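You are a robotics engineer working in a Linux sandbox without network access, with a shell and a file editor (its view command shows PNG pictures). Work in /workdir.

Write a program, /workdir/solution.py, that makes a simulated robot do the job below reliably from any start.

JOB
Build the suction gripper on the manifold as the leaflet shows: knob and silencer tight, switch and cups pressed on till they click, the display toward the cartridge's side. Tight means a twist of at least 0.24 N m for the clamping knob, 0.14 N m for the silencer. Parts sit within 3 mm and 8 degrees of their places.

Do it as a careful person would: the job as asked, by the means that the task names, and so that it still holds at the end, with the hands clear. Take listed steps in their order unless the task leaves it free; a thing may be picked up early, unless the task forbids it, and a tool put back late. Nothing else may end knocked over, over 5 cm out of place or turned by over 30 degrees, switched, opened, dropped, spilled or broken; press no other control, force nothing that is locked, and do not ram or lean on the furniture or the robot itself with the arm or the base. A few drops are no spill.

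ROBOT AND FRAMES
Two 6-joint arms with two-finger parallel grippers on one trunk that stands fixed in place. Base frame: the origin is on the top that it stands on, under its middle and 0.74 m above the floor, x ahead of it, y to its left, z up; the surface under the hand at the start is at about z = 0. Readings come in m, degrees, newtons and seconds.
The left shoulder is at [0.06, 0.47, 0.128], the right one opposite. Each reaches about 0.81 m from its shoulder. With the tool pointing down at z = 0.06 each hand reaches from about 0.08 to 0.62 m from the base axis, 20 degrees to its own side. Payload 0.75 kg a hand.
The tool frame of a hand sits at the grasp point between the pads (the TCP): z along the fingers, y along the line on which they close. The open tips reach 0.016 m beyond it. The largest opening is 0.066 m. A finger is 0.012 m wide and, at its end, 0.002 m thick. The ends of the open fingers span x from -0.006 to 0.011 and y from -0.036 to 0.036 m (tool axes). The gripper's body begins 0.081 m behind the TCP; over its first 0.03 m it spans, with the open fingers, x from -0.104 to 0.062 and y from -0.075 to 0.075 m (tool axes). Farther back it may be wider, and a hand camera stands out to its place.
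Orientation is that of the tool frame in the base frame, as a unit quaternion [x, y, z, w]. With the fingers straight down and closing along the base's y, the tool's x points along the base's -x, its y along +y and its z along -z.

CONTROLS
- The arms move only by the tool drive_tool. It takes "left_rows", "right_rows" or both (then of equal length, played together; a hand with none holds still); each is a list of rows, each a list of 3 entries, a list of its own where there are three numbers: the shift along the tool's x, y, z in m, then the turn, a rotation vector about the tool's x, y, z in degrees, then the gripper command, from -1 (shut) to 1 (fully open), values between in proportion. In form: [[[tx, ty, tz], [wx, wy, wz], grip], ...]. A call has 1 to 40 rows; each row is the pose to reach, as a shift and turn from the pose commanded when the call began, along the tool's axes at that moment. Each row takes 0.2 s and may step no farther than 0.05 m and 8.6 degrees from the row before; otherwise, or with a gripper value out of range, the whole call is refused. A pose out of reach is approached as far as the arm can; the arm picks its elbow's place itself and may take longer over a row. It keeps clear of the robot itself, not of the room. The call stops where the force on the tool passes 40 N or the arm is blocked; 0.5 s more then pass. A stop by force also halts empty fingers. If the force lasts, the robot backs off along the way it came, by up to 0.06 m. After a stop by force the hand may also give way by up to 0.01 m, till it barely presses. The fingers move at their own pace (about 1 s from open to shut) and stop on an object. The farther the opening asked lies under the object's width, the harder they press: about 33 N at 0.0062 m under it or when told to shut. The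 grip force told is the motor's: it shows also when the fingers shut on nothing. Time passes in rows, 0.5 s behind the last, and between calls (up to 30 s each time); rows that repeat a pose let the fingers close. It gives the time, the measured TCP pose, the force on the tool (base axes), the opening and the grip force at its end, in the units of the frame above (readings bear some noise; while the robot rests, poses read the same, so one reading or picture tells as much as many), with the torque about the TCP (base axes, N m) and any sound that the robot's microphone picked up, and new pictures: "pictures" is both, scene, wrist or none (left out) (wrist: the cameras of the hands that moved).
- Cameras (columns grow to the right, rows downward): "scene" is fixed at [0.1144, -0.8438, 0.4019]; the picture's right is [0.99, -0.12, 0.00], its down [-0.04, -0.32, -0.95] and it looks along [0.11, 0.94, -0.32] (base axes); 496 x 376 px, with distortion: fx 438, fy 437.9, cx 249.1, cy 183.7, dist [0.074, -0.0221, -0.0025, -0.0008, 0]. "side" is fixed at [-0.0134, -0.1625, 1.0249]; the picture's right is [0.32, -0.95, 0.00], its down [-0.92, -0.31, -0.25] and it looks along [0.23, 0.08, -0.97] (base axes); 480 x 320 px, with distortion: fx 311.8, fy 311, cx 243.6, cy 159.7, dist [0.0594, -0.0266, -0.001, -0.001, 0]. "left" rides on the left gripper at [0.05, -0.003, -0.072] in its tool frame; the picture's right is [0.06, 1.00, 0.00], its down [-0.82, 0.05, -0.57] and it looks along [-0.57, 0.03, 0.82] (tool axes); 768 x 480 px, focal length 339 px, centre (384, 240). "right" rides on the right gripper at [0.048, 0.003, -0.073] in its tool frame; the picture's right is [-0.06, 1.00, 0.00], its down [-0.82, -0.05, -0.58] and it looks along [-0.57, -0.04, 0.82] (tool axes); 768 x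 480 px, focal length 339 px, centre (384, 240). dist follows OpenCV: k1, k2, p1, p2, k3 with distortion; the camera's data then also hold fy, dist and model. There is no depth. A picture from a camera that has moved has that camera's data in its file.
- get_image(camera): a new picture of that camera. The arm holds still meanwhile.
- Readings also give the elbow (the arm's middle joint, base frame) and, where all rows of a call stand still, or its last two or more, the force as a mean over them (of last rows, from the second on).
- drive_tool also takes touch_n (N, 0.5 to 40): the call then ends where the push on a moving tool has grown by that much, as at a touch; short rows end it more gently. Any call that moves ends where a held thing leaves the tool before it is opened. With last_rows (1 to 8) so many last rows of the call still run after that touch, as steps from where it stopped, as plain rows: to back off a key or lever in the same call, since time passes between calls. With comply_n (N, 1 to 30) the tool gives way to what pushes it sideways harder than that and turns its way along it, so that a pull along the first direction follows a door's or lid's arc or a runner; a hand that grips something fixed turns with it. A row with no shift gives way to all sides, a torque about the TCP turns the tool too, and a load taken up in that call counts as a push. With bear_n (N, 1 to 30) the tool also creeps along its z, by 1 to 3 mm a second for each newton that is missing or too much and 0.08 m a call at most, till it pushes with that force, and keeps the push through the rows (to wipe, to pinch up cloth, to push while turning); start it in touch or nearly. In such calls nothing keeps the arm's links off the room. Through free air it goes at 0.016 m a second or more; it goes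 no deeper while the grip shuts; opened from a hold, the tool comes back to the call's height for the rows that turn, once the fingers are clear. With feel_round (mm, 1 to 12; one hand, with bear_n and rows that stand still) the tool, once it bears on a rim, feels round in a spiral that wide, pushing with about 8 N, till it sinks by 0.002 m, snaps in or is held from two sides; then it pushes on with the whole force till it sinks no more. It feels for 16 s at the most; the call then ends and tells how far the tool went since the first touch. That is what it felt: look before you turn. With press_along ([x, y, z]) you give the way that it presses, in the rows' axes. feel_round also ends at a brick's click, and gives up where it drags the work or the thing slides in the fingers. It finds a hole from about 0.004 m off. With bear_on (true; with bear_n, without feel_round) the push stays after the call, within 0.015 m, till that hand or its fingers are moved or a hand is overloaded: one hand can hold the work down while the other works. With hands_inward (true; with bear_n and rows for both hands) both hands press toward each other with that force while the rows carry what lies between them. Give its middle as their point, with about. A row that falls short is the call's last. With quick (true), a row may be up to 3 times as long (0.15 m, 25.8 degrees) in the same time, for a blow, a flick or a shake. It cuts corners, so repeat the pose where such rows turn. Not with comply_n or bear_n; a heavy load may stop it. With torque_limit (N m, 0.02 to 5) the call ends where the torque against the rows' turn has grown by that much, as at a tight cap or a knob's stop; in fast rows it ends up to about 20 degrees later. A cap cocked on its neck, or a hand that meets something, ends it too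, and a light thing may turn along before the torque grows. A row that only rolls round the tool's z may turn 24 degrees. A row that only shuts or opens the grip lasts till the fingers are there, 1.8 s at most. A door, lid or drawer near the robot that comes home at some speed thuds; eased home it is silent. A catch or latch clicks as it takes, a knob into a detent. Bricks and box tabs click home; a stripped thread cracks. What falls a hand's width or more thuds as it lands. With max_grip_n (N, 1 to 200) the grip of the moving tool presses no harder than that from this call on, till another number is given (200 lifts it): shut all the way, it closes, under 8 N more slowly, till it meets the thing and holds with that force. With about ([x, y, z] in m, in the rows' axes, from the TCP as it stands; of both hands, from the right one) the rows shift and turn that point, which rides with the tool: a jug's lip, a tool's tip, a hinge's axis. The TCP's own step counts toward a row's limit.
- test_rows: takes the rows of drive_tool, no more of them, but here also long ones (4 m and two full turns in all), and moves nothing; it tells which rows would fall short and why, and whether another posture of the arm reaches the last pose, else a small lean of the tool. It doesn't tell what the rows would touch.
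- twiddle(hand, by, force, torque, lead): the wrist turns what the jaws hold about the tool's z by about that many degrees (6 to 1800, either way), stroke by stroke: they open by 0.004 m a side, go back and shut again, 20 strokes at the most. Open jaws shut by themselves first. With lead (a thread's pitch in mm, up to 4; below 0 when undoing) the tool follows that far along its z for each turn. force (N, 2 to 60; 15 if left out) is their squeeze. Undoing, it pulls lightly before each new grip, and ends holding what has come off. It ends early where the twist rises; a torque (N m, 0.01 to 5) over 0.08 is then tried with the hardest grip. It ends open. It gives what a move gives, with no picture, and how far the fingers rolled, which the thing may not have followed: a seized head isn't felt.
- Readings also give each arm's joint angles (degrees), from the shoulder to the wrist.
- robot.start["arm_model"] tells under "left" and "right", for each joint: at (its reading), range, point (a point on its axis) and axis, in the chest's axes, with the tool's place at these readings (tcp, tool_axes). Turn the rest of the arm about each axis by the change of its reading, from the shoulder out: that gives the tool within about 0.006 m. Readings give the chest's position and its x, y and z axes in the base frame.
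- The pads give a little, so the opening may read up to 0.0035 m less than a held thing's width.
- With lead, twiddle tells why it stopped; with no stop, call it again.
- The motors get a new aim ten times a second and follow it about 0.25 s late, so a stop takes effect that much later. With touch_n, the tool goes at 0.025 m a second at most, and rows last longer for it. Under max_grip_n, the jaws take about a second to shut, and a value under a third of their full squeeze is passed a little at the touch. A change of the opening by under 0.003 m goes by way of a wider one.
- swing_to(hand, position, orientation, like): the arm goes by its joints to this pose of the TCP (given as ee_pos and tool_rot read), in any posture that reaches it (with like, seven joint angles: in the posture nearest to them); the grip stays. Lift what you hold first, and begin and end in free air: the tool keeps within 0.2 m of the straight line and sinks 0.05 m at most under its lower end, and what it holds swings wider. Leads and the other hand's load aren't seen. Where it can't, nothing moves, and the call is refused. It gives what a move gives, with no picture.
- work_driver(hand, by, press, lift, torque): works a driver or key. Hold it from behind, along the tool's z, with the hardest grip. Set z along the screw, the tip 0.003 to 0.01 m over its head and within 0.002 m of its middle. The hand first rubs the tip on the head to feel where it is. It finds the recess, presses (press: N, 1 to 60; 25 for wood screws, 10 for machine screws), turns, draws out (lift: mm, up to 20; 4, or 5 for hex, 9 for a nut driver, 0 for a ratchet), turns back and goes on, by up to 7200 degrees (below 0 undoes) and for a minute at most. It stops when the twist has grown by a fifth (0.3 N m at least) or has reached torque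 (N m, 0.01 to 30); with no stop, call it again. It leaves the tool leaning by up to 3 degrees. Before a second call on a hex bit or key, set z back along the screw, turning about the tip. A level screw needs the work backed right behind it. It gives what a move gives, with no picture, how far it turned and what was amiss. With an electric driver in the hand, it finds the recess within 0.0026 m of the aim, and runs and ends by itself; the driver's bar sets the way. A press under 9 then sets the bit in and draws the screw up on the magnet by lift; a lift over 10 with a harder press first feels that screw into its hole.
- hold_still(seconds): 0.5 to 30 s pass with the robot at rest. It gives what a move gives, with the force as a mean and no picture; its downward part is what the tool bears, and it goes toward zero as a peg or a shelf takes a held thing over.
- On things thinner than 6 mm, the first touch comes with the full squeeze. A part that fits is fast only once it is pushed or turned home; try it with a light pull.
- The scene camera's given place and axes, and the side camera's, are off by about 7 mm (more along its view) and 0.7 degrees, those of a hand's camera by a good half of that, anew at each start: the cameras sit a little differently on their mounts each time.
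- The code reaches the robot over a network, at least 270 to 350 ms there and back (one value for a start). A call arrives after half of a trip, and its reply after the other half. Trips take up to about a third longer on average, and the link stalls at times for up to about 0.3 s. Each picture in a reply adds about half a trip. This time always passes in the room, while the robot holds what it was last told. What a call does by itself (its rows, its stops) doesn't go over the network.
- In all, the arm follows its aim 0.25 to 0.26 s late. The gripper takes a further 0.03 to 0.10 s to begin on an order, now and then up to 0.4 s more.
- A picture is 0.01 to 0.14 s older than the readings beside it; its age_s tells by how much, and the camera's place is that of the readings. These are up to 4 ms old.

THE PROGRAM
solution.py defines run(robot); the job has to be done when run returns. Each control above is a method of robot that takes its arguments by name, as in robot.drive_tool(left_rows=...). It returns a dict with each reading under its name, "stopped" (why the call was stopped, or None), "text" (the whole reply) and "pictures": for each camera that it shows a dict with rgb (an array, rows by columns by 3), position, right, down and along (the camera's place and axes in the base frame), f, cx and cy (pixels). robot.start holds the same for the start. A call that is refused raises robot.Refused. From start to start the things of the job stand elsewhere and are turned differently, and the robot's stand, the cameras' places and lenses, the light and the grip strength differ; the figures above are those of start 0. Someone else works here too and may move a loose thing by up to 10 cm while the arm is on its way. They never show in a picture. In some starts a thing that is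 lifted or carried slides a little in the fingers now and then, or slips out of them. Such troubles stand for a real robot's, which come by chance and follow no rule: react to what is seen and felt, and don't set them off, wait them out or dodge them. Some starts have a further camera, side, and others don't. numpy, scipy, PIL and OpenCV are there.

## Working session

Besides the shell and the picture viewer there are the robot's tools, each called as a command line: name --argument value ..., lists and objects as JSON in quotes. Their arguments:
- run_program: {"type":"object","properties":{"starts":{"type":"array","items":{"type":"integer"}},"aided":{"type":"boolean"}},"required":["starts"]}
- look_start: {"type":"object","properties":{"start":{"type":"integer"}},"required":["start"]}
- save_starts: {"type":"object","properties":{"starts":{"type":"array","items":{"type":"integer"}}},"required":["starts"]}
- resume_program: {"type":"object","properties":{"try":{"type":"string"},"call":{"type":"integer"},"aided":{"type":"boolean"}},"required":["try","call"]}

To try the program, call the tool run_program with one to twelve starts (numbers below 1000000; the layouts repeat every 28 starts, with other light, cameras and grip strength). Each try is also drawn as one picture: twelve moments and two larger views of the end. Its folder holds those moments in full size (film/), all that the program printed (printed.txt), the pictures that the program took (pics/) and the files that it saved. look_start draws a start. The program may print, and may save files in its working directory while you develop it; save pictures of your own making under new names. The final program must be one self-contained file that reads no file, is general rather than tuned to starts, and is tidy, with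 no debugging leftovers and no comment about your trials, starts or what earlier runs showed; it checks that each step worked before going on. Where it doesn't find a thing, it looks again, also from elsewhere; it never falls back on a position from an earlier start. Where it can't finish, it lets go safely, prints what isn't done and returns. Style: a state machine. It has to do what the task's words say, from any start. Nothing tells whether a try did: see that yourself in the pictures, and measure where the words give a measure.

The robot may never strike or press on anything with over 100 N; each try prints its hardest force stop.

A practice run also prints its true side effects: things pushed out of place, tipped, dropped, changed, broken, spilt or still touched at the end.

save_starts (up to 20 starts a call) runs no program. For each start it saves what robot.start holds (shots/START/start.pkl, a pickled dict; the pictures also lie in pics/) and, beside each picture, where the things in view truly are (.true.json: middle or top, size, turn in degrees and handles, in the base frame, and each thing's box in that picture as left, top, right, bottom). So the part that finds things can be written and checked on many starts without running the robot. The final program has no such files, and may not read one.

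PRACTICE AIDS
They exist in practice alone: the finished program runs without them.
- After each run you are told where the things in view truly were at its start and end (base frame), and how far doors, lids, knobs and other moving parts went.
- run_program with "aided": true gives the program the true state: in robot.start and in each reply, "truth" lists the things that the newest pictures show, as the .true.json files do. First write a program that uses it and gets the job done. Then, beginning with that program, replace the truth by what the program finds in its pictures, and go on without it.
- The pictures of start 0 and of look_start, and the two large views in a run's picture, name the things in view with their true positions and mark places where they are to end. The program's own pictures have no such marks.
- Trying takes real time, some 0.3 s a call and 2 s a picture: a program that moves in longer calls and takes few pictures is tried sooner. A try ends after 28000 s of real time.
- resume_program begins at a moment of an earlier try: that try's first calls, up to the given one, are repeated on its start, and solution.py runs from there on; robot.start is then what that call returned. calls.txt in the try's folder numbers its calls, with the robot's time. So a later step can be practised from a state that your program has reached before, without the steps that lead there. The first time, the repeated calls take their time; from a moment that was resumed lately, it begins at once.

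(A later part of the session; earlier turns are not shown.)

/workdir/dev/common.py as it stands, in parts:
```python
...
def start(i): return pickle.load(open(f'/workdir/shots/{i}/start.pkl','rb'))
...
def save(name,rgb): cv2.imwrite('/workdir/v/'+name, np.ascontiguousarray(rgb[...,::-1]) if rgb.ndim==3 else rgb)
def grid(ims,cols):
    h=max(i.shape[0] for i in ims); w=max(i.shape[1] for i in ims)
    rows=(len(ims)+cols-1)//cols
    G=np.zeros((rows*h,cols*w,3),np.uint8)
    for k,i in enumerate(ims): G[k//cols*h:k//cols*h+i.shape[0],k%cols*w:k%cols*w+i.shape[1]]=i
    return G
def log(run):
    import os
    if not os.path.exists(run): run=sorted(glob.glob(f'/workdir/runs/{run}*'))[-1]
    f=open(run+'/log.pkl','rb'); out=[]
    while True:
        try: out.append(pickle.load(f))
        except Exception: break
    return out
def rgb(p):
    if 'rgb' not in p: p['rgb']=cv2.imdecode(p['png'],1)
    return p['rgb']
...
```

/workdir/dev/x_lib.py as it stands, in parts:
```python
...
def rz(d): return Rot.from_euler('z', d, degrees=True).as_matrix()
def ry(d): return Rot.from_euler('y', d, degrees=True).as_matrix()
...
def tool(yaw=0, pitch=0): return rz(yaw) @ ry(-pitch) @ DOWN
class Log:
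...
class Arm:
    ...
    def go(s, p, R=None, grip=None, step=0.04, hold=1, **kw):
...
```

View /workdir/v/a.png

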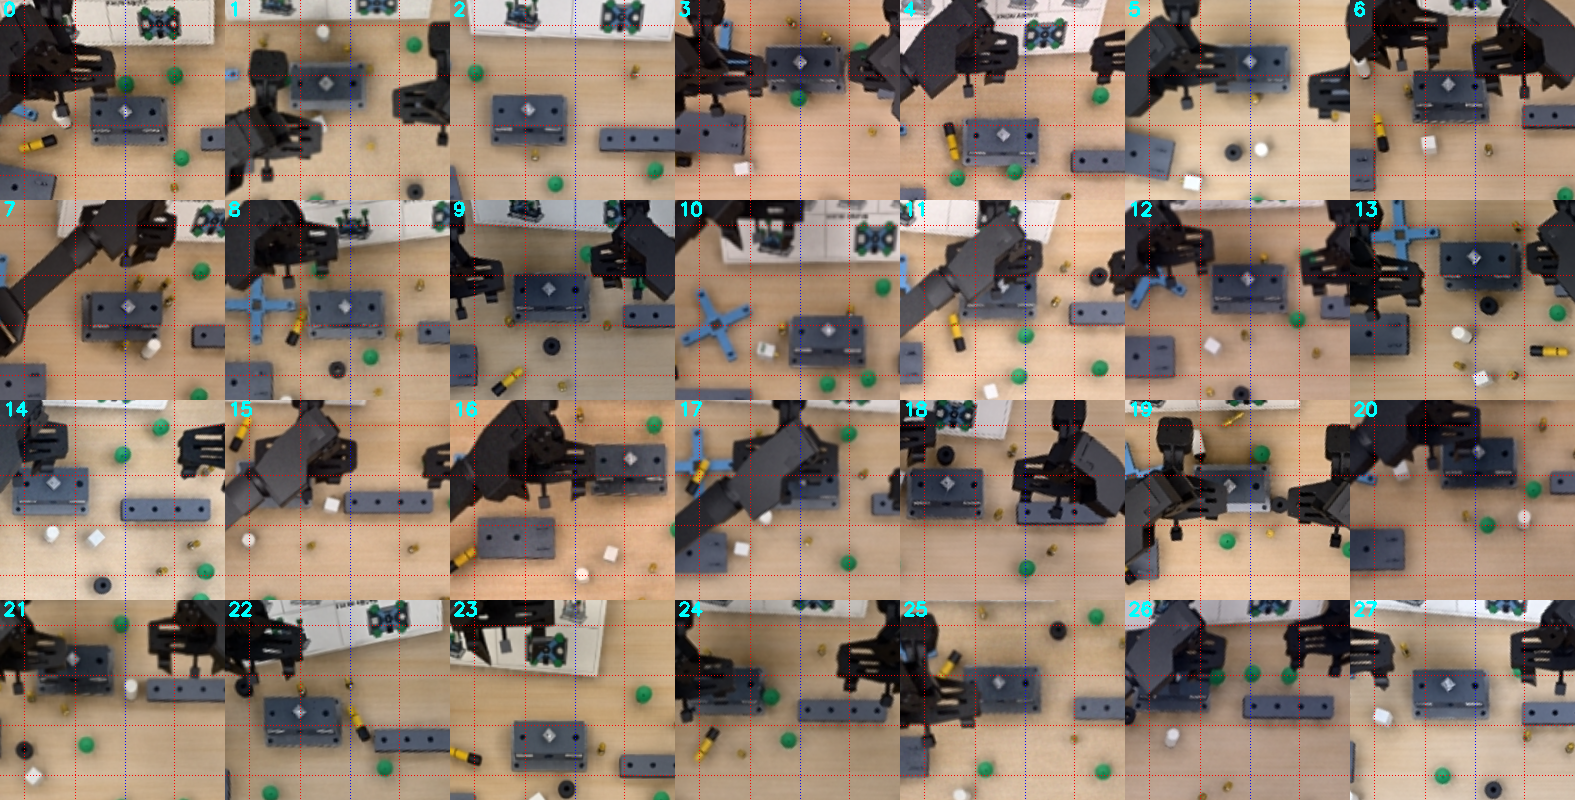

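```bash
cd /workdir/dev; cat >> x_lib.py <<'E'
SIGN = {'left': -1.0, 'right': 1.0}
UP, FORE, HAND, KINK = 0.3059, 0.3, 0.1997, 11.23
def shoulder(side): return np.array([0.06, -0.47 * SIGN[side], 0.128])
def fk(side, q):
    s = SIGN[side]; A = rz(s * q[0])
    elbow = shoulder(side) + A @ ry(q[1] + KINK)[:, 2] * UP
    B = A @ ry(q[1] + q[2]); wrist = elbow + B[:, 2] * FORE
    R = B @ rz(s * q[3]) @ ry(q[4]) @ rz(s * q[5])
    return wrist + R[:, 2] * HAND, R
def ik(side, p, R, reach=0.604):
    s = SIGN[side]; w = np.array(p) - R[:, 2] * HAND - shoulder(side); d = np.linalg.norm(w)
    if d > reach or d < 0.12: return None
    az = np.degrees(np.arctan2(w[1], w[0]))
    bend = np.degrees(np.arccos(np.clip((d * d - UP * UP - FORE * FORE) / (2 * UP * FORE), -1, 1)))
    q2 = np.degrees(np.arccos(w[2] / d) - np.arccos(np.clip((d * d + UP * UP - FORE * FORE) / (2 * UP * d), -1, 1))) - KINK
    q3 = bend + KINK
    M = (rz(az) @ ry(q2 + q3)).T @ R
    a, b, c = np.degrees([np.arctan2(M[1, 2], M[0, 2]), np.arccos(np.clip(M[2, 2], -1, 1)), np.arctan2(M[2, 1], -M[2, 0])])
    q = np.array([s * az, q2, q3, s * a, b, s * c])
    if q2 > 68 or q2 < -100 or q3 > 170 or abs(a) > 168 or b > 122 or abs(c) > 168: return None
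    return q
def look(s, target, dist, yaw=0, pitch=0, lift=True):
    R = tool(yaw, pitch); p = np.array(target) - R @ np.array([-0.57, 0, 0.82]) * (dist - 0.088)
    if not path_ok(s, s.cp, s.cR, p, R): print('skip', target, dist, yaw, pitch); return None
    s.go(p, R, pictures='wrist'); return True
def path_ok(s, p0, R0, p, R):
    w = Rot.from_matrix(R0.T @ R).as_rotvec(); last = None
    for t in np.linspace(0.05, 1, 20):
        q = ik(s.side, p0 + (p - p0) * t, R0 @ Rot.from_rotvec(w * t).as_matrix())
        if q is None or (last is not None and np.abs(q - last).max() > 40): return False
        last = q
    return True
Arm.look = look
def thing(robot, name): return [t for t in robot.start['truth'] if t['name'] == name]
E
python3 -c "
from common import *
exec(open('x_lib.py').read())
for i in range(6):
  s=start(i)
  for side in SIGN:
    m=s['arm_model'][side]; q=np.delete(m['at'],2); p,R=fk(side,q)
    print((p-m['tcp']-[0,0,.128])*1000, np.abs(R.T-m['tool_axes']).max().round(4), (p-s[side+'_ee_pos'])*1000, ik(side,p,R)-q)
print(s['pictures']['left']['position'].tolist(),s['pictures']['left']['right'].tolist())
"
cat > e2.py <<'E'
def run(robot):
    robot = Log(robot); t0 = time.time()
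    L, R = Arm(robot, 'left'), Arm(robot, 'right')
    h = thing(robot, 'plunger holder')[0]['centre']; m = np.array([h[0] + 0.03, h[1] + 0.24, 0.05])
    R.go([0.33, -0.42, 0.2], tool(0, 0))
    for A, sg in ((L, -1), (R, 1)):
        A.go([0.3, -sg * 0.15, 0.2], tool(0, 0))
        for d, yaw, pitch in ((0.24, 0, 0), (0.16, 0, 0), (0.19, 0, 25), (0.2, 30, 10), (0.17, 60, 0), (0.2, 60, 25), (0.17, 90, 0), (0.2, 120, 0), (0.17, 150, -10), (0.18, 180, -20), (0.17, 180, -33), (0.18, 210, -20), (0.2, 110, 10), (0.2, 10, 0), (0.17, -45, -5), (0.17, -90, -30), (0.2, -90, -10), (0.24, 0, 0)):
            A.look(m, d, sg * yaw, pitch)
        A.go([0.3, -sg * 0.25, 0.2], tool(0, 0))
        names = ['vacuum switch', 'silencer', 'ejector cartridge', 'cross plate'] if A is L else ['clamping knob', 'spring plunger', 'suction cup']
        for nm in names:
            t = min(thing(robot, nm), key=lambda t: abs(np.linalg.norm((t['centre'] - shoulder(A.side))[:2]) - 0.38))
            d = t['centre'] - shoulder(A.side); az = np.degrees(np.arctan2(d[1], d[0]))
            if np.linalg.norm(d[:2]) < 0.2: continue
            A.look(t['centre'], 0.26, az, 0)
            A.look(t['centre'], 0.17, az, 0)
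            A.look(t['centre'], 0.2, az, 20)
            A.look(t['centre'], 0.26, az, 0)
        A.go([0.33, -sg * 0.42, 0.2], tool(0, 0))
    print('real', time.time() - t0)
E
cat x_lib.py e2.py > ../solution.py
```

```text
[-0.0819 -0.0038  0.04  ] 0.0008 [-0.1819  0.1962  0.14  ] [ 0.  0.  0.  0. -0.  0.]
[-0.0216  0.0749  0.0537] 0.0009 [ 0.0784  0.2749 -0.0463] [ 0.  0.  0. -0.  0.  0.]
[-0.0172 -0.0192  0.0344] 0.0008 [-0.0172  0.0808  0.0344] [ 0. -0.  0.  0. -0.  0.]
[-0.0404 -0.0033  0.0698] 0.0008 [ 0.0596 -0.1033  0.0698] [ 0. -0. -0. -0.  0.  0.]
[-0.0585 -0.0474  0.0476] 0.0009 [-0.0585  0.1526  0.1476] [ 0. -0.  0.  0.  0.  0.]
[-0.0578 -0.0396  0.0172] 0.0009 [ 0.0422 -0.0396 -0.0828] [-0.  0.  0.  0. -0. -0.]
[-0.0145 -0.0174 -0.0029] 0.0008 [-0.0145 -0.0174 -0.0029] [-0.  0.  0. -0. -0. -0.]
[-0.021  -0.0309  0.0963] 0.0008 [-0.121  -0.0309  0.0963] [-0.  0.  0.  0. -0.  0.]
[-0.0508 -0.0554 -0.0167] 0.0009 [-0.0508 -0.2554 -0.1167] [ 0.  0. -0. -0.  0. -0.]
[-0.0074  0.0269  0.0354] 0.0008 [-0.1074  0.1269 -0.1646] [ 0.  0.  0.  0. -0.  0.]
[-0.0295  0.0096  0.049 ] 0.0008 [-0.0295  0.0096 -0.151 ] [ 0.  0. -0.  0.  0.  0.]
[-0.1338 -0.0313  0.1127] 0.0009 [-0.2338 -0.3313  0.0127] [-0.  0. -0.  0.  0. -0.]
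[0.2992, 0.0666, 0.3153] [-0.0546, 0.9984, 0.0139]
```

run_program --starts '[7,23,11]' --aided true

```text
start 7: the program ran to its end; ended at 159 s after 68 calls; force stops 0; side effects: none; picture: runs/005_start7/film.png
truly, at the start (base frame, m): ejector cartridge middle [0.1, 0.11, 0.01], turned 120.0 degrees; cross plate middle [0.378, 0.254, 0.006], turned -97.0 degrees; spring plunger middle [0.398, -0.032, 0.025], turned -45.0 degrees; spring plunger middle [0.392, -0.087, 0.025], turned 13.0 degrees; spring plunger middle [0.265, -0.003, 0.025], turned 150.0 degrees; spring plunger middle [0.357, -0.094, 0.025], turned 170.0 degrees; clamping knob middle [0.104, 0.189, 0.014], turned 89.0 degrees; silencer middle [0.254, -0.052, 0.033], turned -91.0 degrees; vacuum switch middle [0.306, 0.397, 0.022], turned -59.0 degrees; suction cup middle [0.418, -0.161, 0.013], turned -25.0 degrees; suction cup middle [0.001, -0.222, 0.013], turned 11.0 degrees; suction cup middle [0.162, -0.156, 0.013], turned 147.0 degrees; suction cup middle [0.129, -0.264, 0.013], turned 167.0 degrees; plunger holder middle [0.29, -0.24, 0.008], turned -90.0 degrees; leaflet middle [0.586, -0.081, 0.133], turned -92.0 degrees; fittings holder middle [0.19, 0.235, 0.012], turned -90.0 degrees
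truly, at the end (base frame, m): ejector cartridge middle [0.1, 0.11, 0.01], turned 120.0 degrees; cross plate middle [0.378, 0.254, 0.006], turned -97.0 degrees; spring plunger middle [0.398, -0.032, 0.025], turned -45.0 degrees; spring plunger middle [0.392, -0.087, 0.025], turned 13.0 degrees; spring plunger middle [0.265, -0.003, 0.025], turned 150.0 degrees; spring plunger middle [0.357, -0.094, 0.025], turned 170.0 degrees; clamping knob middle [0.104, 0.189, 0.014], turned 89.0 degrees; silencer middle [0.254, -0.052, 0.033], turned -91.0 degrees; vacuum switch middle [0.306, 0.397, 0.022], turned -59.0 degrees; suction cup middle [0.418, -0.161, 0.013], turned -25.0 degrees; suction cup middle [0.001, -0.222, 0.013], turned 11.0 degrees; suction cup middle [0.162, -0.156, 0.013], turned 147.0 degrees; suction cup middle [0.129, -0.264, 0.013], turned 167.0 degrees; plunger holder middle [0.29, -0.24, 0.008], turned -90.0 degrees; fittings holder middle [0.19, 0.235, 0.012], turned -90.0 degrees; leaflet middle [0.586, -0.081, 0.133], turned -92.0 degrees
ight cmd [ 0.3498 -0.0172  0.1243] err [-2.5513 -1.5231  0.5652] rot [-0.35  0.1  -0.42] F [-4.4 -6.4 -0.9] None
right cmd [ 0.3435 -0.      0.1388] err [  0.7245   1.     -12.1259] rot [-1.18  0.53 -0.56] F [3.7 6.9 1. ] None
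right cmd [ 0.3226 -0.      0.1318] err [ -0.7779   2.3    -11.0486] rot [-0.98  0.37  0.07] F [2.4 8.5 0.2] None
right cmd [0.3403 0.0117 0.1388] err [ 0.5696 -1.5377 -2.3259] rot [-0.61 -0.32 -0.1 ] F [-2.4 -4.5 -2.1] None
right cmd [ 0.347  -0.0741  0.1294] err [ 1.3427  0.0647 -8.959 ] rot [-0.93  0.43  0.32] F [ 2.3  2.5 -2.1] None
right cmd [ 0.2571 -0.0111  0.1418] err [ 1.2701 -1.5143  0.26  ] rot [-0.09 -0.24  0.33] F [-2.8 -5.7 -1.9] None
right cmd [0.2912 0.0288 0.1211] err [ 0.4805 -1.0805  0.1422] rot [-0.42 -0.24  0.3 ] F [-3.9 -7.9 -2.6] None
right cmd [0.32   0.0069 0.1316] err [ 1.3     0.942  -9.9015] rot [-1.26  0.15  0.38] F [ 4.5  6.1 -0.7] None
right cmd [0.32   0.0469 0.1515] err [ 0.1     0.0777 -1.4304] rot [-0.18  0.06  0.25] F [-4.3 -8.4 -3.2] None
right cmd [0.2334 0.     0.1746] err [ 1.14  2.1  -9.54] rot [-1.03  0.11 -0.34] F [3.5 8.4 2. ] None
right cmd [ 0.3  -0.25  0.2 ] err [ 0.9  1.7 -4. ] rot [-0.23  0.11 -0.23] F [3.  4.9 2.3] None
skip [0.104, 0.189, 0.014] 0.26 86.18015461688103 0
skip [0.104, 0.189, 0.014] 0.17 86.18015461688103 0
right cmd [0.0979 0.0978 0.0785] err [ 1.4891 -2.4019 -1.2668] rot [-0.88 -0.49 -0.22] F [-0.7 -5.9 -0.4] None
skip [0.104, 0.189, 0.014] 0.26 86.18015461688103 0
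right cmd [ 0.2962 -0.1709  0.166 ] err [ 1.0698 -0.3658 -6.44  ] rot [-0.71  0.68  0.  ] F [ 1.2  1.6 -2.1] None
right cmd [ 0.328  -0.1307  0.0922] err [ 0.0717 -3.4221  1.26  ] rot [-0.15  0.31  0.  ] F [-2.3 -4.  -0.4] None
right cmd [ 0.3003 -0.1657  0.0895] err [ 2.0547  1.1245 -2.8668] rot [-0.38  0.37 -0.06] F [ 3.1  3.3 -0.4] None
right cmd [ 0.2962 -0.1709  0.166 ] err [-1.3302 -1.1658 -0.24  ] rot [ 0.1   0.05 -0.1 ] F [-2.3 -2.8 -2.3] None
right cmd [ 0.1317 -0.2492  0.154 ] err [ 0.7894  2.2437 -0.84  ] rot [ 0.18 -0.44  0.02] F [0.4 3.3 0.9] None
right cmd [ 0.1476 -0.2005  0.0802] err [ 0.9403 -1.2466  2.36  ] rot [ 0.18 -0.44  0.18] F [ 0.2 -0.7  1.3] None
right cmd [ 0.1338 -0.2429  0.0775] err [1.5383 1.2296 0.9332] rot [ 0.14 -0.43  0.16] F [0.1 3.9 0.1] None
right cmd [ 0.1317 -0.2492  0.154 ] err [ 0.6894 -2.4563 -2.54  ] rot [-0.05 -0.32 -0.14] F [-1.5 -2.5 -2.4] None
right cmd [ 0.33 -0.42  0.2 ] err [-2.2  0.  -2.6] rot [0.34 0.46 0.46] F [-2.5 -0.5 -1.8] None
real 138.3978877067566

start 23: the program ran to its end; ended at 160 s after 70 calls; force stops 0; side effects: none; picture: runs/005_start23/film.png
truly, at the start (base frame, m): ejector cartridge middle [0.261, 0.229, 0.01], turned -20.0 degrees; cross plate middle [0.299, 0.367, 0.006], turned 92.0 degrees; spring plunger middle [0.172, -0.304, 0.025], turned 89.0 degrees; spring plunger middle [0.269, -0.058, 0.025], turned -28.0 degrees; spring plunger middle [0.116, -0.021, 0.025], turned -65.0 degrees; spring plunger middle [0.327, -0.219, 0.025], turned -165.0 degrees; clamping knob middle [0.187, 0.014, 0.014], turned 102.0 degrees; silencer middle [-0.037, 0.203, 0.033], turned -56.0 degrees; vacuum switch middle [0.158, 0.074, 0.022], turned -143.0 degrees; suction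 cup middle [0.154, -0.25, 0.013], turned -149.0 degrees; suction cup middle [0.077, -0.153, 0.013], turned -30.0 degrees; suction cup middle [0.384, -0.146, 0.013], turned -125.0 degrees; suction cup middle [0.165, -0.182, 0.013], turned -154.0 degrees; plunger holder middle [0.24, -0.19, 0.008], turned -90.0 degrees; leaflet middle [0.544, 0.15, 0.133], turned -95.0 degrees; fittings holder middle [0.14, 0.285, 0.012], turned -90.0 degrees
truly, at the end (base frame, m): ejector cartridge middle [0.261, 0.229, 0.01], turned -20.0 degrees; cross plate middle [0.299, 0.367, 0.006], turned 92.0 degrees; spring plunger middle [0.172, -0.304, 0.025], turned 89.0 degrees; spring plunger middle [0.269, -0.058, 0.025], turned -28.0 degrees; spring plunger middle [0.116, -0.021, 0.025], turned -65.0 degrees; spring plunger middle [0.327, -0.219, 0.025], turned -165.0 degrees; clamping knob middle [0.187, 0.014, 0.014], turned 102.0 degrees; silencer middle [-0.037, 0.203, 0.033], turned -56.0 degrees; vacuum switch middle [0.158, 0.074, 0.022], turned -143.0 degrees; suction cup middle [0.154, -0.25, 0.013], turned -149.0 degrees; suction cup middle [0.077, -0.153, 0.013], turned -30.0 degrees; suction cup middle [0.384, -0.146, 0.013], turned -125.0 degrees; suction cup middle [0.165, -0.182, 0.013], turned -154.0 degrees; fittings holder middle [0.14, 0.285, 0.012], turned -90.0 degrees; plunger holder middle [0.24, -0.19, 0.008], turned -90.0 degrees; leaflet middle [0.544, 0.15, 0.133], turned -95.0 degrees
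] None
right cmd [0.2935 0.05   0.1388] err [  1.7245   0.9    -14.7259] rot [-1.63  0.53 -0.64] F [ 3.5 11.1  0.8] None
right cmd [0.2726 0.05   0.1318] err [ -0.8779   2.2    -13.9486] rot [-1.73  0.01  0.2 ] F [1.  9.9 0.3] None
right cmd [0.2903 0.0617 0.1388] err [  1.5696  -0.3377 -10.2259] rot [-1.36 -0.15 -0.23] F [-1.7 -2.8 -2.7] None
right cmd [ 0.297  -0.0241  0.1294] err [ 1.2427  1.5647 -9.959 ] rot [-1.41  0.36  0.17] F [3.8 6.9 0.3] None
right cmd [0.2071 0.0389 0.1418] err [ 3.6701 -1.1143 -0.44  ] rot [-0.18 -0.59 -0.02] F [-2.  -7.8 -2. ] None
right cmd [0.2412 0.0788 0.1211] err [ 1.2805  0.7195 -0.5578] rot [-0.76 -0.47  0.3 ] F [-2.  -6.8 -1.4] None
right cmd [0.27   0.0569 0.1316] err [  0.4     -0.258  -13.3015] rot [-1.75  0.17  0.3 ] F [2.8 6.6 0.6] None
skip [0.27 0.05 0.05] 0.2 -90 -10
right cmd [0.1834 0.05   0.1746] err [ 2.24 -0.7  -1.94] rot [-0.34 -0.23 -0.34] F [ -2.6 -10.1  -2.4] None
right cmd [ 0.3  -0.25  0.2 ] err [ 0.2  0.5 -4.1] rot [-0.23 -0.11 -0.11] F [4.4 3.6 0.9] None
right cmd [ 0.1621 -0.0808  0.155 ] err [ 0.383  -2.0703 -1.34  ] rot [-0.61 -0.33 -0.25] F [-1.  -4.2 -2. ] None
right cmd [ 0.1751 -0.0312  0.0812] err [ 1.3628 -1.5905 -0.14  ] rot [-0.71 -0.4  -0.25] F [-1.7 -4.   1.2] None
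right cmd [ 0.1638 -0.0744  0.0785] err [ 0.998   0.7082 -4.6668] rot [-1.25 -0.32  0.1 ] F [ 1.5  5.1 -1.1] None
right cmd [ 0.1621 -0.0808  0.155 ] err [ 0.983  -1.2703 -0.94  ] rot [-0.45 -0.35 -0.09] F [-1.1 -5.  -1.3] None
right cmd [ 0.2556 -0.2862  0.166 ] err [2.932  3.7514 0.46  ] rot [ 0.15 -0.06  0.1 ] F [2.7 3.1 0.7] None
right cmd [ 0.2929 -0.251   0.0922] err [-0.6452 -0.686   2.46  ] rot [ 0.19 -0.17  0.2 ] F [-1.2 -1.5  1. ] None
right cmd [ 0.2604 -0.2816  0.0895] err [ 0.8949  2.7042 -0.1668] rot [-0.28  0.05  0.13] F [2.3 2.9 0.1] None
right cmd [ 0.2556 -0.2862  0.166 ] err [-0.668  -1.4486 -0.14  ] rot [ 0.15 -0.06  0.1 ] F [-2.4 -2.7 -1.6] None
right cmd [ 0.0717 -0.2509  0.154 ] err [ 0.1501 -0.0007  0.96  ] rot [-0.18 -0.64  0.07] F [-0.2  1.3 -0.5] None
right cmd [ 0.0745 -0.1997  0.0802] err [1.203  1.7729 0.96  ] rot [ 0.31 -0.66  0.31] F [0.  0.2 1.5] None
right cmd [ 0.0721 -0.2443  0.0775] err [ 2.4946  0.87   -1.3668] rot [-0.21 -0.55  0.17] F [ 0.   3.5 -0.3] None
right cmd [ 0.0717 -0.2509  0.154 ] err [ 2.1501 -1.2007 -3.44  ] rot [ 0.31 -0.66 -0.17] F [-0.5 -2.7 -1.3] None
right cmd [ 0.33 -0.42  0.2 ] err [-3.1  0.1 -1.4] rot [0.34 0.23 0.34] F [-2.7  0.3 -0.8] None
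real 140.7621512413025

start 11: the program ran to its end; ended at 128 s after 59 calls; force stops 0; side effects: none; picture: runs/005_start11/film.png
truly, at the start (base frame, m): ejector cartridge middle [0.301, 0.135, 0.01], turned -76.0 degrees; cross plate middle [0.384, 0.251, 0.006], turned -3.0 degrees; spring plunger middle [0.229, -0.237, 0.025], turned 0.0 degrees; spring plunger middle [0.431, -0.085, 0.025], turned 88.0 degrees; spring plunger middle [0.31, -0.334, 0.025], turned 17.0 degrees; spring plunger middle [0.359, -0.065, 0.025], turned 80.0 degrees; clamping knob middle [0.412, -0.154, 0.014], turned -117.0 degrees; silencer middle [0.333, 0.389, 0.033], turned -7.0 degrees; vacuum switch middle [0.176, 0.07, 0.022], turned -73.0 degrees; suction cup middle [0.208, 0.01, 0.013], turned 167.0 degrees; suction cup middle [0.291, -0.004, 0.013], turned -165.0 degrees; suction cup middle [0.102, 0.022, 0.013], turned -120.0 degrees; suction cup middle [0.224, -0.154, 0.013], turned -175.0 degrees; plunger holder middle [0.34, -0.19, 0.008], turned -90.0 degrees; leaflet middle [0.602, 0.146, 0.133], turned -96.0 degrees; fittings holder middle [0.24, 0.285, 0.012], turned -90.0 degrees
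truly, at the end (base frame, m): ejector cartridge middle [0.301, 0.135, 0.01], turned -76.0 degrees; cross plate middle [0.384, 0.251, 0.006], turned -3.0 degrees; spring plunger middle [0.229, -0.237, 0.025], turned 0.0 degrees; spring plunger middle [0.431, -0.085, 0.025], turned 88.0 degrees; spring plunger middle [0.31, -0.334, 0.025], turned 17.0 degrees; spring plunger middle [0.359, -0.065, 0.025], turned 80.0 degrees; clamping knob middle [0.412, -0.154, 0.014], turned -117.0 degrees; silencer middle [0.333, 0.389, 0.033], turned -7.0 degrees; vacuum switch middle [0.176, 0.07, 0.022], turned -73.0 degrees; suction cup middle [0.208, 0.01, 0.013], turned 167.0 degrees; suction cup middle [0.291, -0.004, 0.013], turned -165.0 degrees; suction cup middle [0.102, 0.022, 0.013], turned -120.0 degrees; suction cup middle [0.224, -0.154, 0.013], turned -175.0 degrees; fittings holder middle [0.24, 0.285, 0.012], turned -90.0 degrees; plunger holder middle [0.34, -0.19, 0.008], turned -90.0 degrees; leaflet middle [0.602, 0.146, 0.133], turned -96.0 degrees
rot [-0.05  0.18  0.22] F [-1.8 -8.1 -2. ] None
right cmd [0.3017 0.0106 0.1294] err [  0.9584  -0.291  -13.459 ] rot [-1.02  0.47 -0.06] F [ 2.9  4.2 -1.6] None
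right cmd [0.3466 0.0095 0.1172] err [1.27  0.378 0.76 ] rot [-0.14 -0.21 -0.25] F [-4.6 -8.  -2.7] None
right cmd [ 0.3217 -0.0337  0.1063] err [-1.064   0.7204 -8.4554] rot [-1.05  0.43 -0.2 ] F [ 2.1  4.7 -1.3] None
right cmd [0.37   0.0033 0.1172] err [-1.2   0.94  0.56] rot [ 0.    0.16 -0.32] F [-5.2 -7.8 -1.4] None
skip [0.37 0.05 0.05] 0.2 120 0
skip [0.37 0.05 0.05] 0.17 150 -10
skip [0.37 0.05 0.05] 0.18 180 -20
skip [0.37 0.05 0.05] 0.17 180 -33
skip [0.37 0.05 0.05] 0.18 210 -20
right cmd [ 0.397  -0.0241  0.1294] err [  2.2427   0.2647 -12.759 ] rot [-1.    0.8  -0.22] F [4.9 6.7 0. ] None
skip [0.37 0.05 0.05] 0.2 10 0
skip [0.37 0.05 0.05] 0.17 -45 -5
skip [0.37 0.05 0.05] 0.17 -90 -30
skip [0.37 0.05 0.05] 0.2 -90 -10
skip [0.37 0.05 0.05] 0.24 0 0
right cmd [ 0.3  -0.25  0.2 ] err [ 1.7  3.8 -1.7] rot [0.11 0.23 0.34] F [2.7 3.3 1.4] None
right cmd [ 0.339  -0.2195  0.155 ] err [-3.1451 -1.0064 -0.14  ] rot [-0.08  0.21  0.03] F [-3.2 -2.9 -0.9] None
right cmd [ 0.3772 -0.1852  0.0812] err [-3.2192 -1.6763  1.56  ] rot [-0.12  0.32  0.03] F [-3.8 -2.9 -0.1] None
right cmd [ 0.344  -0.2151  0.0785] err [ 0.6147  1.4587 -3.0668] rot [-0.14  0.36 -0.06] F [ 3.8  3.1 -0.7] None
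right cmd [ 0.339  -0.2195  0.155 ] err [-1.7451 -1.7064 -0.94  ] rot [ 0.3  -0.13 -0.08] F [-3.4 -2.9 -1.7] None
right cmd [ 0.1714 -0.3164  0.166 ] err [1.063  1.1621 0.96  ] rot [ 0.31 -0.36 -0.04] F [2.8 2.5 0.2] None
right cmd [ 0.2016 -0.2748  0.0922] err [1.6428 1.0354 1.96  ] rot [ 0.57 -0.61 -0.15] F [0.1 0.5 1.8] None
right cmd [ 0.1753 -0.311   0.0895] err [1.3651 0.688  0.1332] rot [ 0.24 -0.43 -0.07] F [1.1 2.  0.6] None
right cmd [ 0.1714 -0.3164  0.166 ] err [-0.137  -0.7379 -1.44  ] rot [ 0.51 -0.25 -0.04] F [-1.1 -1.4 -2.3] None
right cmd [ 0.1788 -0.241   0.154 ] err [-1.8384 -3.3812 -0.34  ] rot [-0.14 -0.22 -0.15] F [-1.2 -2.  -1. ] None
right cmd [ 0.2025 -0.1955  0.0802] err [-1.5694 -3.6143  0.56  ] rot [-0.08 -0.31 -0.15] F [-2.3 -2.6  0.2] None
right cmd [ 0.1819 -0.2351  0.0775] err [ 0.9035  2.0262 -0.7668] rot [-0.12 -0.3   0.04] F [ 1.7  3.1 -0.2] None
right cmd [ 0.1788 -0.241   0.154 ] err [ 0.9616 -1.2812  0.26  ] rot [ 0.24 -0.39  0.1 ] F [-0.7 -2.3 -1.9] None
right cmd [ 0.33 -0.42  0.2 ] err [-2.3  0.7 -2.1] rot [0.8  0.11 0.11] F [-3.2 -0.3 -1.7] None
real 111.88858890533447
```

```bash
cd /workdir/dev
python3 -c "
from common import *
L=log('005_start23')
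ims=[]
for n,name,kw,r in L[1:]:
    for c,p in r['pictures'].items():
        im=cv2.resize(rgb(p)[::-1,::-1],(256,160),interpolation=cv2.INTER_AREA); cv2.putText(im,f'{n}{c[0]}',(3,15),0,0.6,(0,255,255),2); ims.append(im)
save('a.png',grid(ims,7))
"
```

```text
(no output)
```

View /workdir/v/a.png

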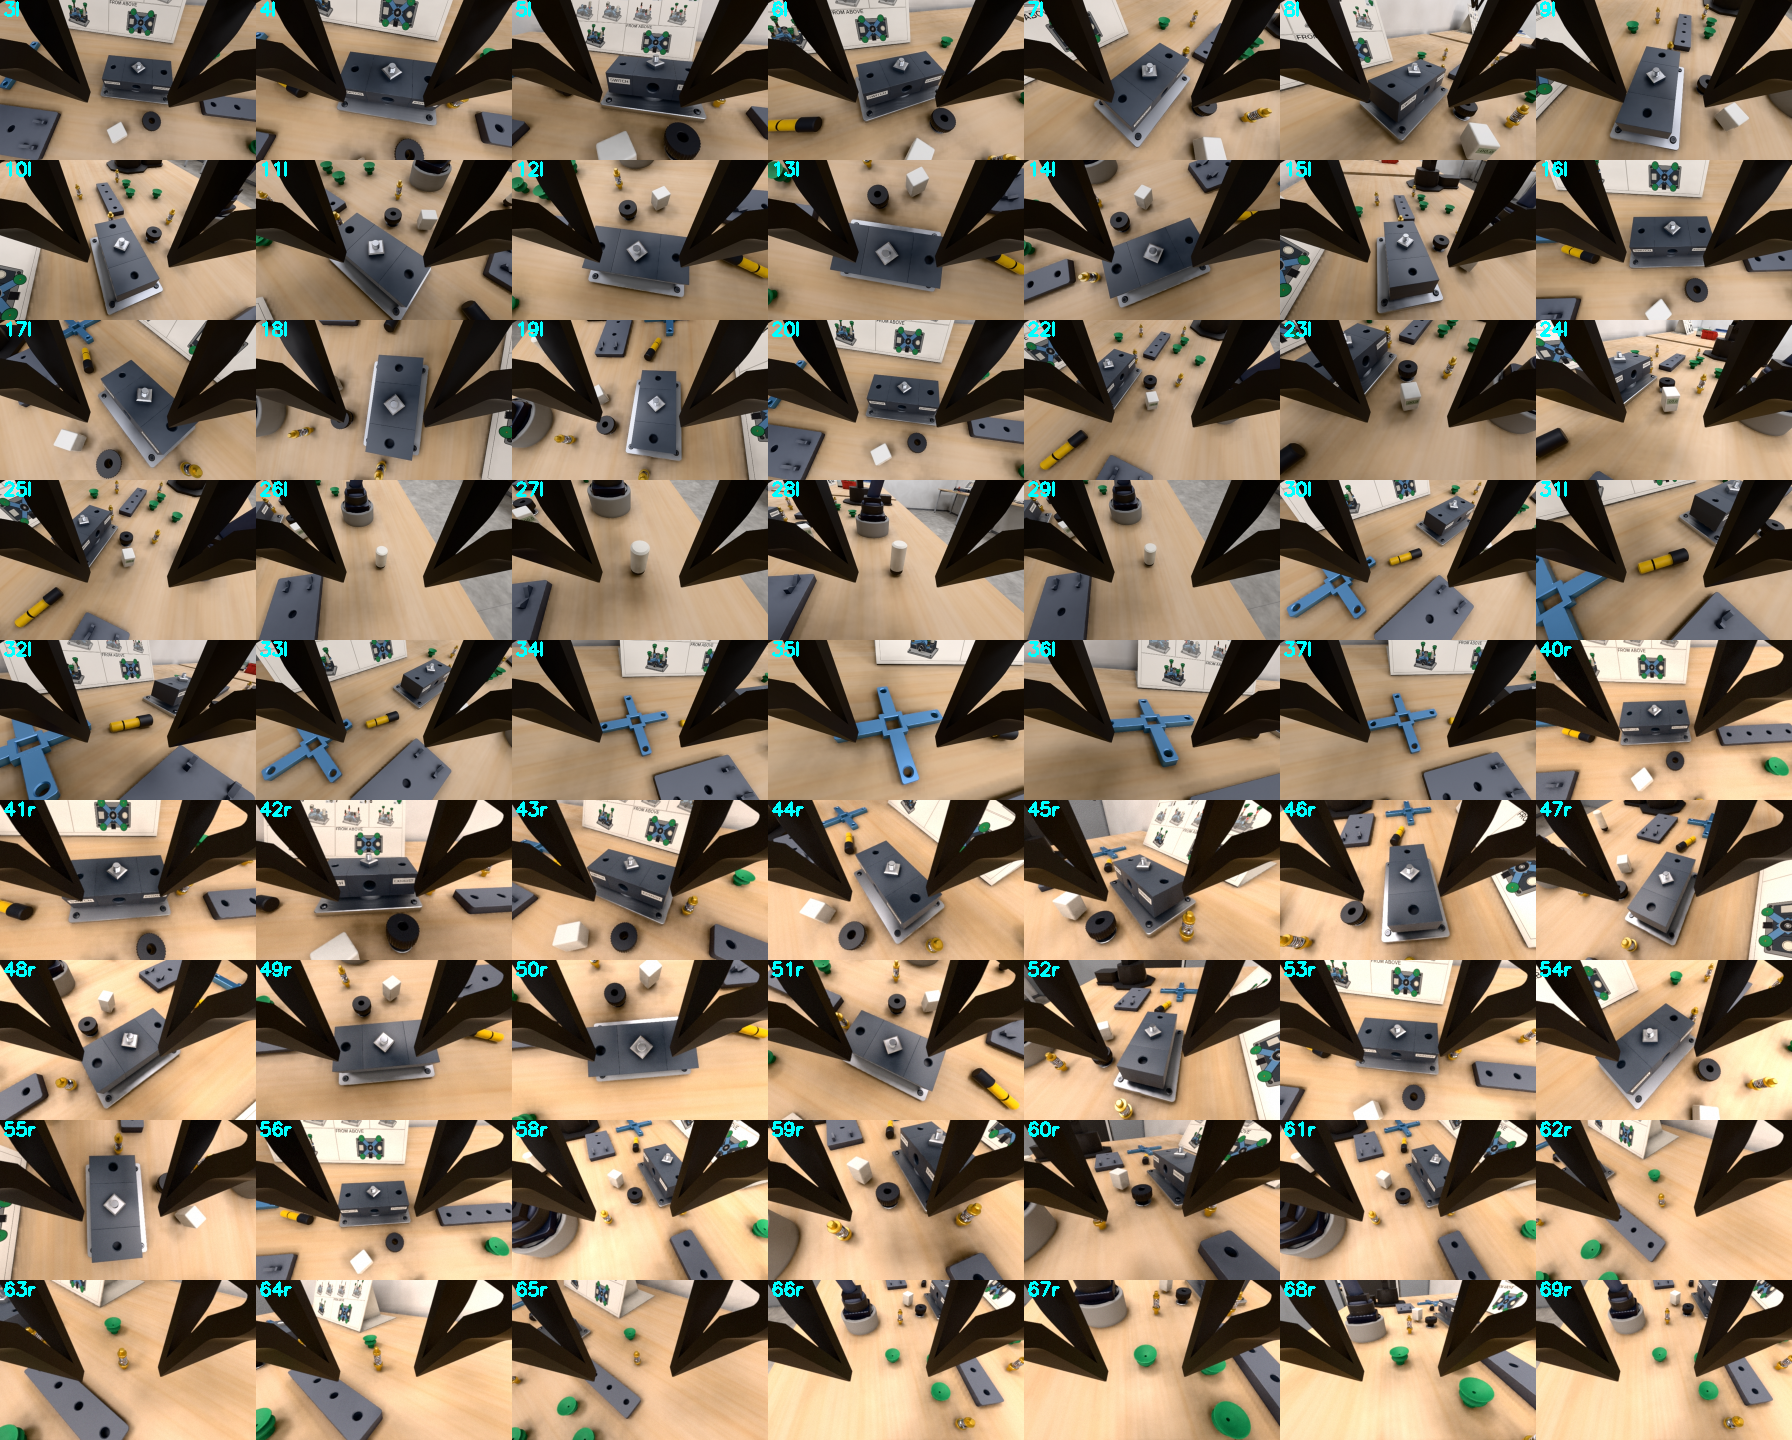

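```bash
cd /workdir/dev; cat >> common.py <<'E'
def pic(L,n): return list(L[n][3]['pictures'].values())[0]
def crop(im,x0,y0,w,h,z,ticks=20,gamma=1.0):
    c=cv2.resize(np.ascontiguousarray(im[y0:y0+h,x0:x0+w]),None,fx=z,fy=z,interpolation=cv2.INTER_CUBIC)
    if gamma!=1: c=(255*(c/255.)**gamma).astype(np.uint8)
    if ticks:
        for x in range(-(-x0//ticks)*ticks,x0+w,ticks):
            X=int((x-x0+.5)*z); cv2.line(c,(X,0),(X,6),(0,255,255)); cv2.putText(c,str(x),(X-12,17),0,0.38,(0,255,255))
        for y in range(-(-y0//ticks)*ticks,y0+h,ticks):
            Y=int((y-y0+.5)*z); cv2.line(c,(0,Y),(6,Y),(0,255,255)); cv2.putText(c,str(y),(7,Y+4),0,0.38,(0,255,255))
    return c
E
python3 -c "
from common import *
L=log('005_start23')
f=lambda n: rgb(pic(L,n))[::-1,::-1]
save('a.png',grid([crop(f(43),220,120,300,260,2.7,gamma=.7),crop(f(6),230,110,300,260,2.7,gamma=.7),crop(f(46),270,150,300,280,2.7,gamma=.7),crop(f(42),200,120,300,280,2.7,gamma=.7)],2))
save('b.png',grid([crop(f(45),460,310,130,130,3.3,gamma=.8),crop(f(45),170,310,130,130,3.3,gamma=.6),crop(f(28),320,165,130,130,3.3,gamma=.8),crop(f(8),525,350,130,130,3.3,gamma=.8),crop(f(68),350,280,130,130,3.3,gamma=.8),crop(f(68),325,195,65,65,6.6,gamma=.8),crop(f(31),295,160,170,170,2.52,gamma=.7),crop(f(35),190,110,340,340,1.26,gamma=.8),crop(f(59),130,260,130,130,3.3,gamma=.8),crop(f(42),335,145,65,65,6.6,gamma=.8),crop(f(41),315,175,80,80,5.36,gamma=.8),crop(f(41),280,0,200,130,2.14,gamma=.8)],4))
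"
```

```text
(no output)
```

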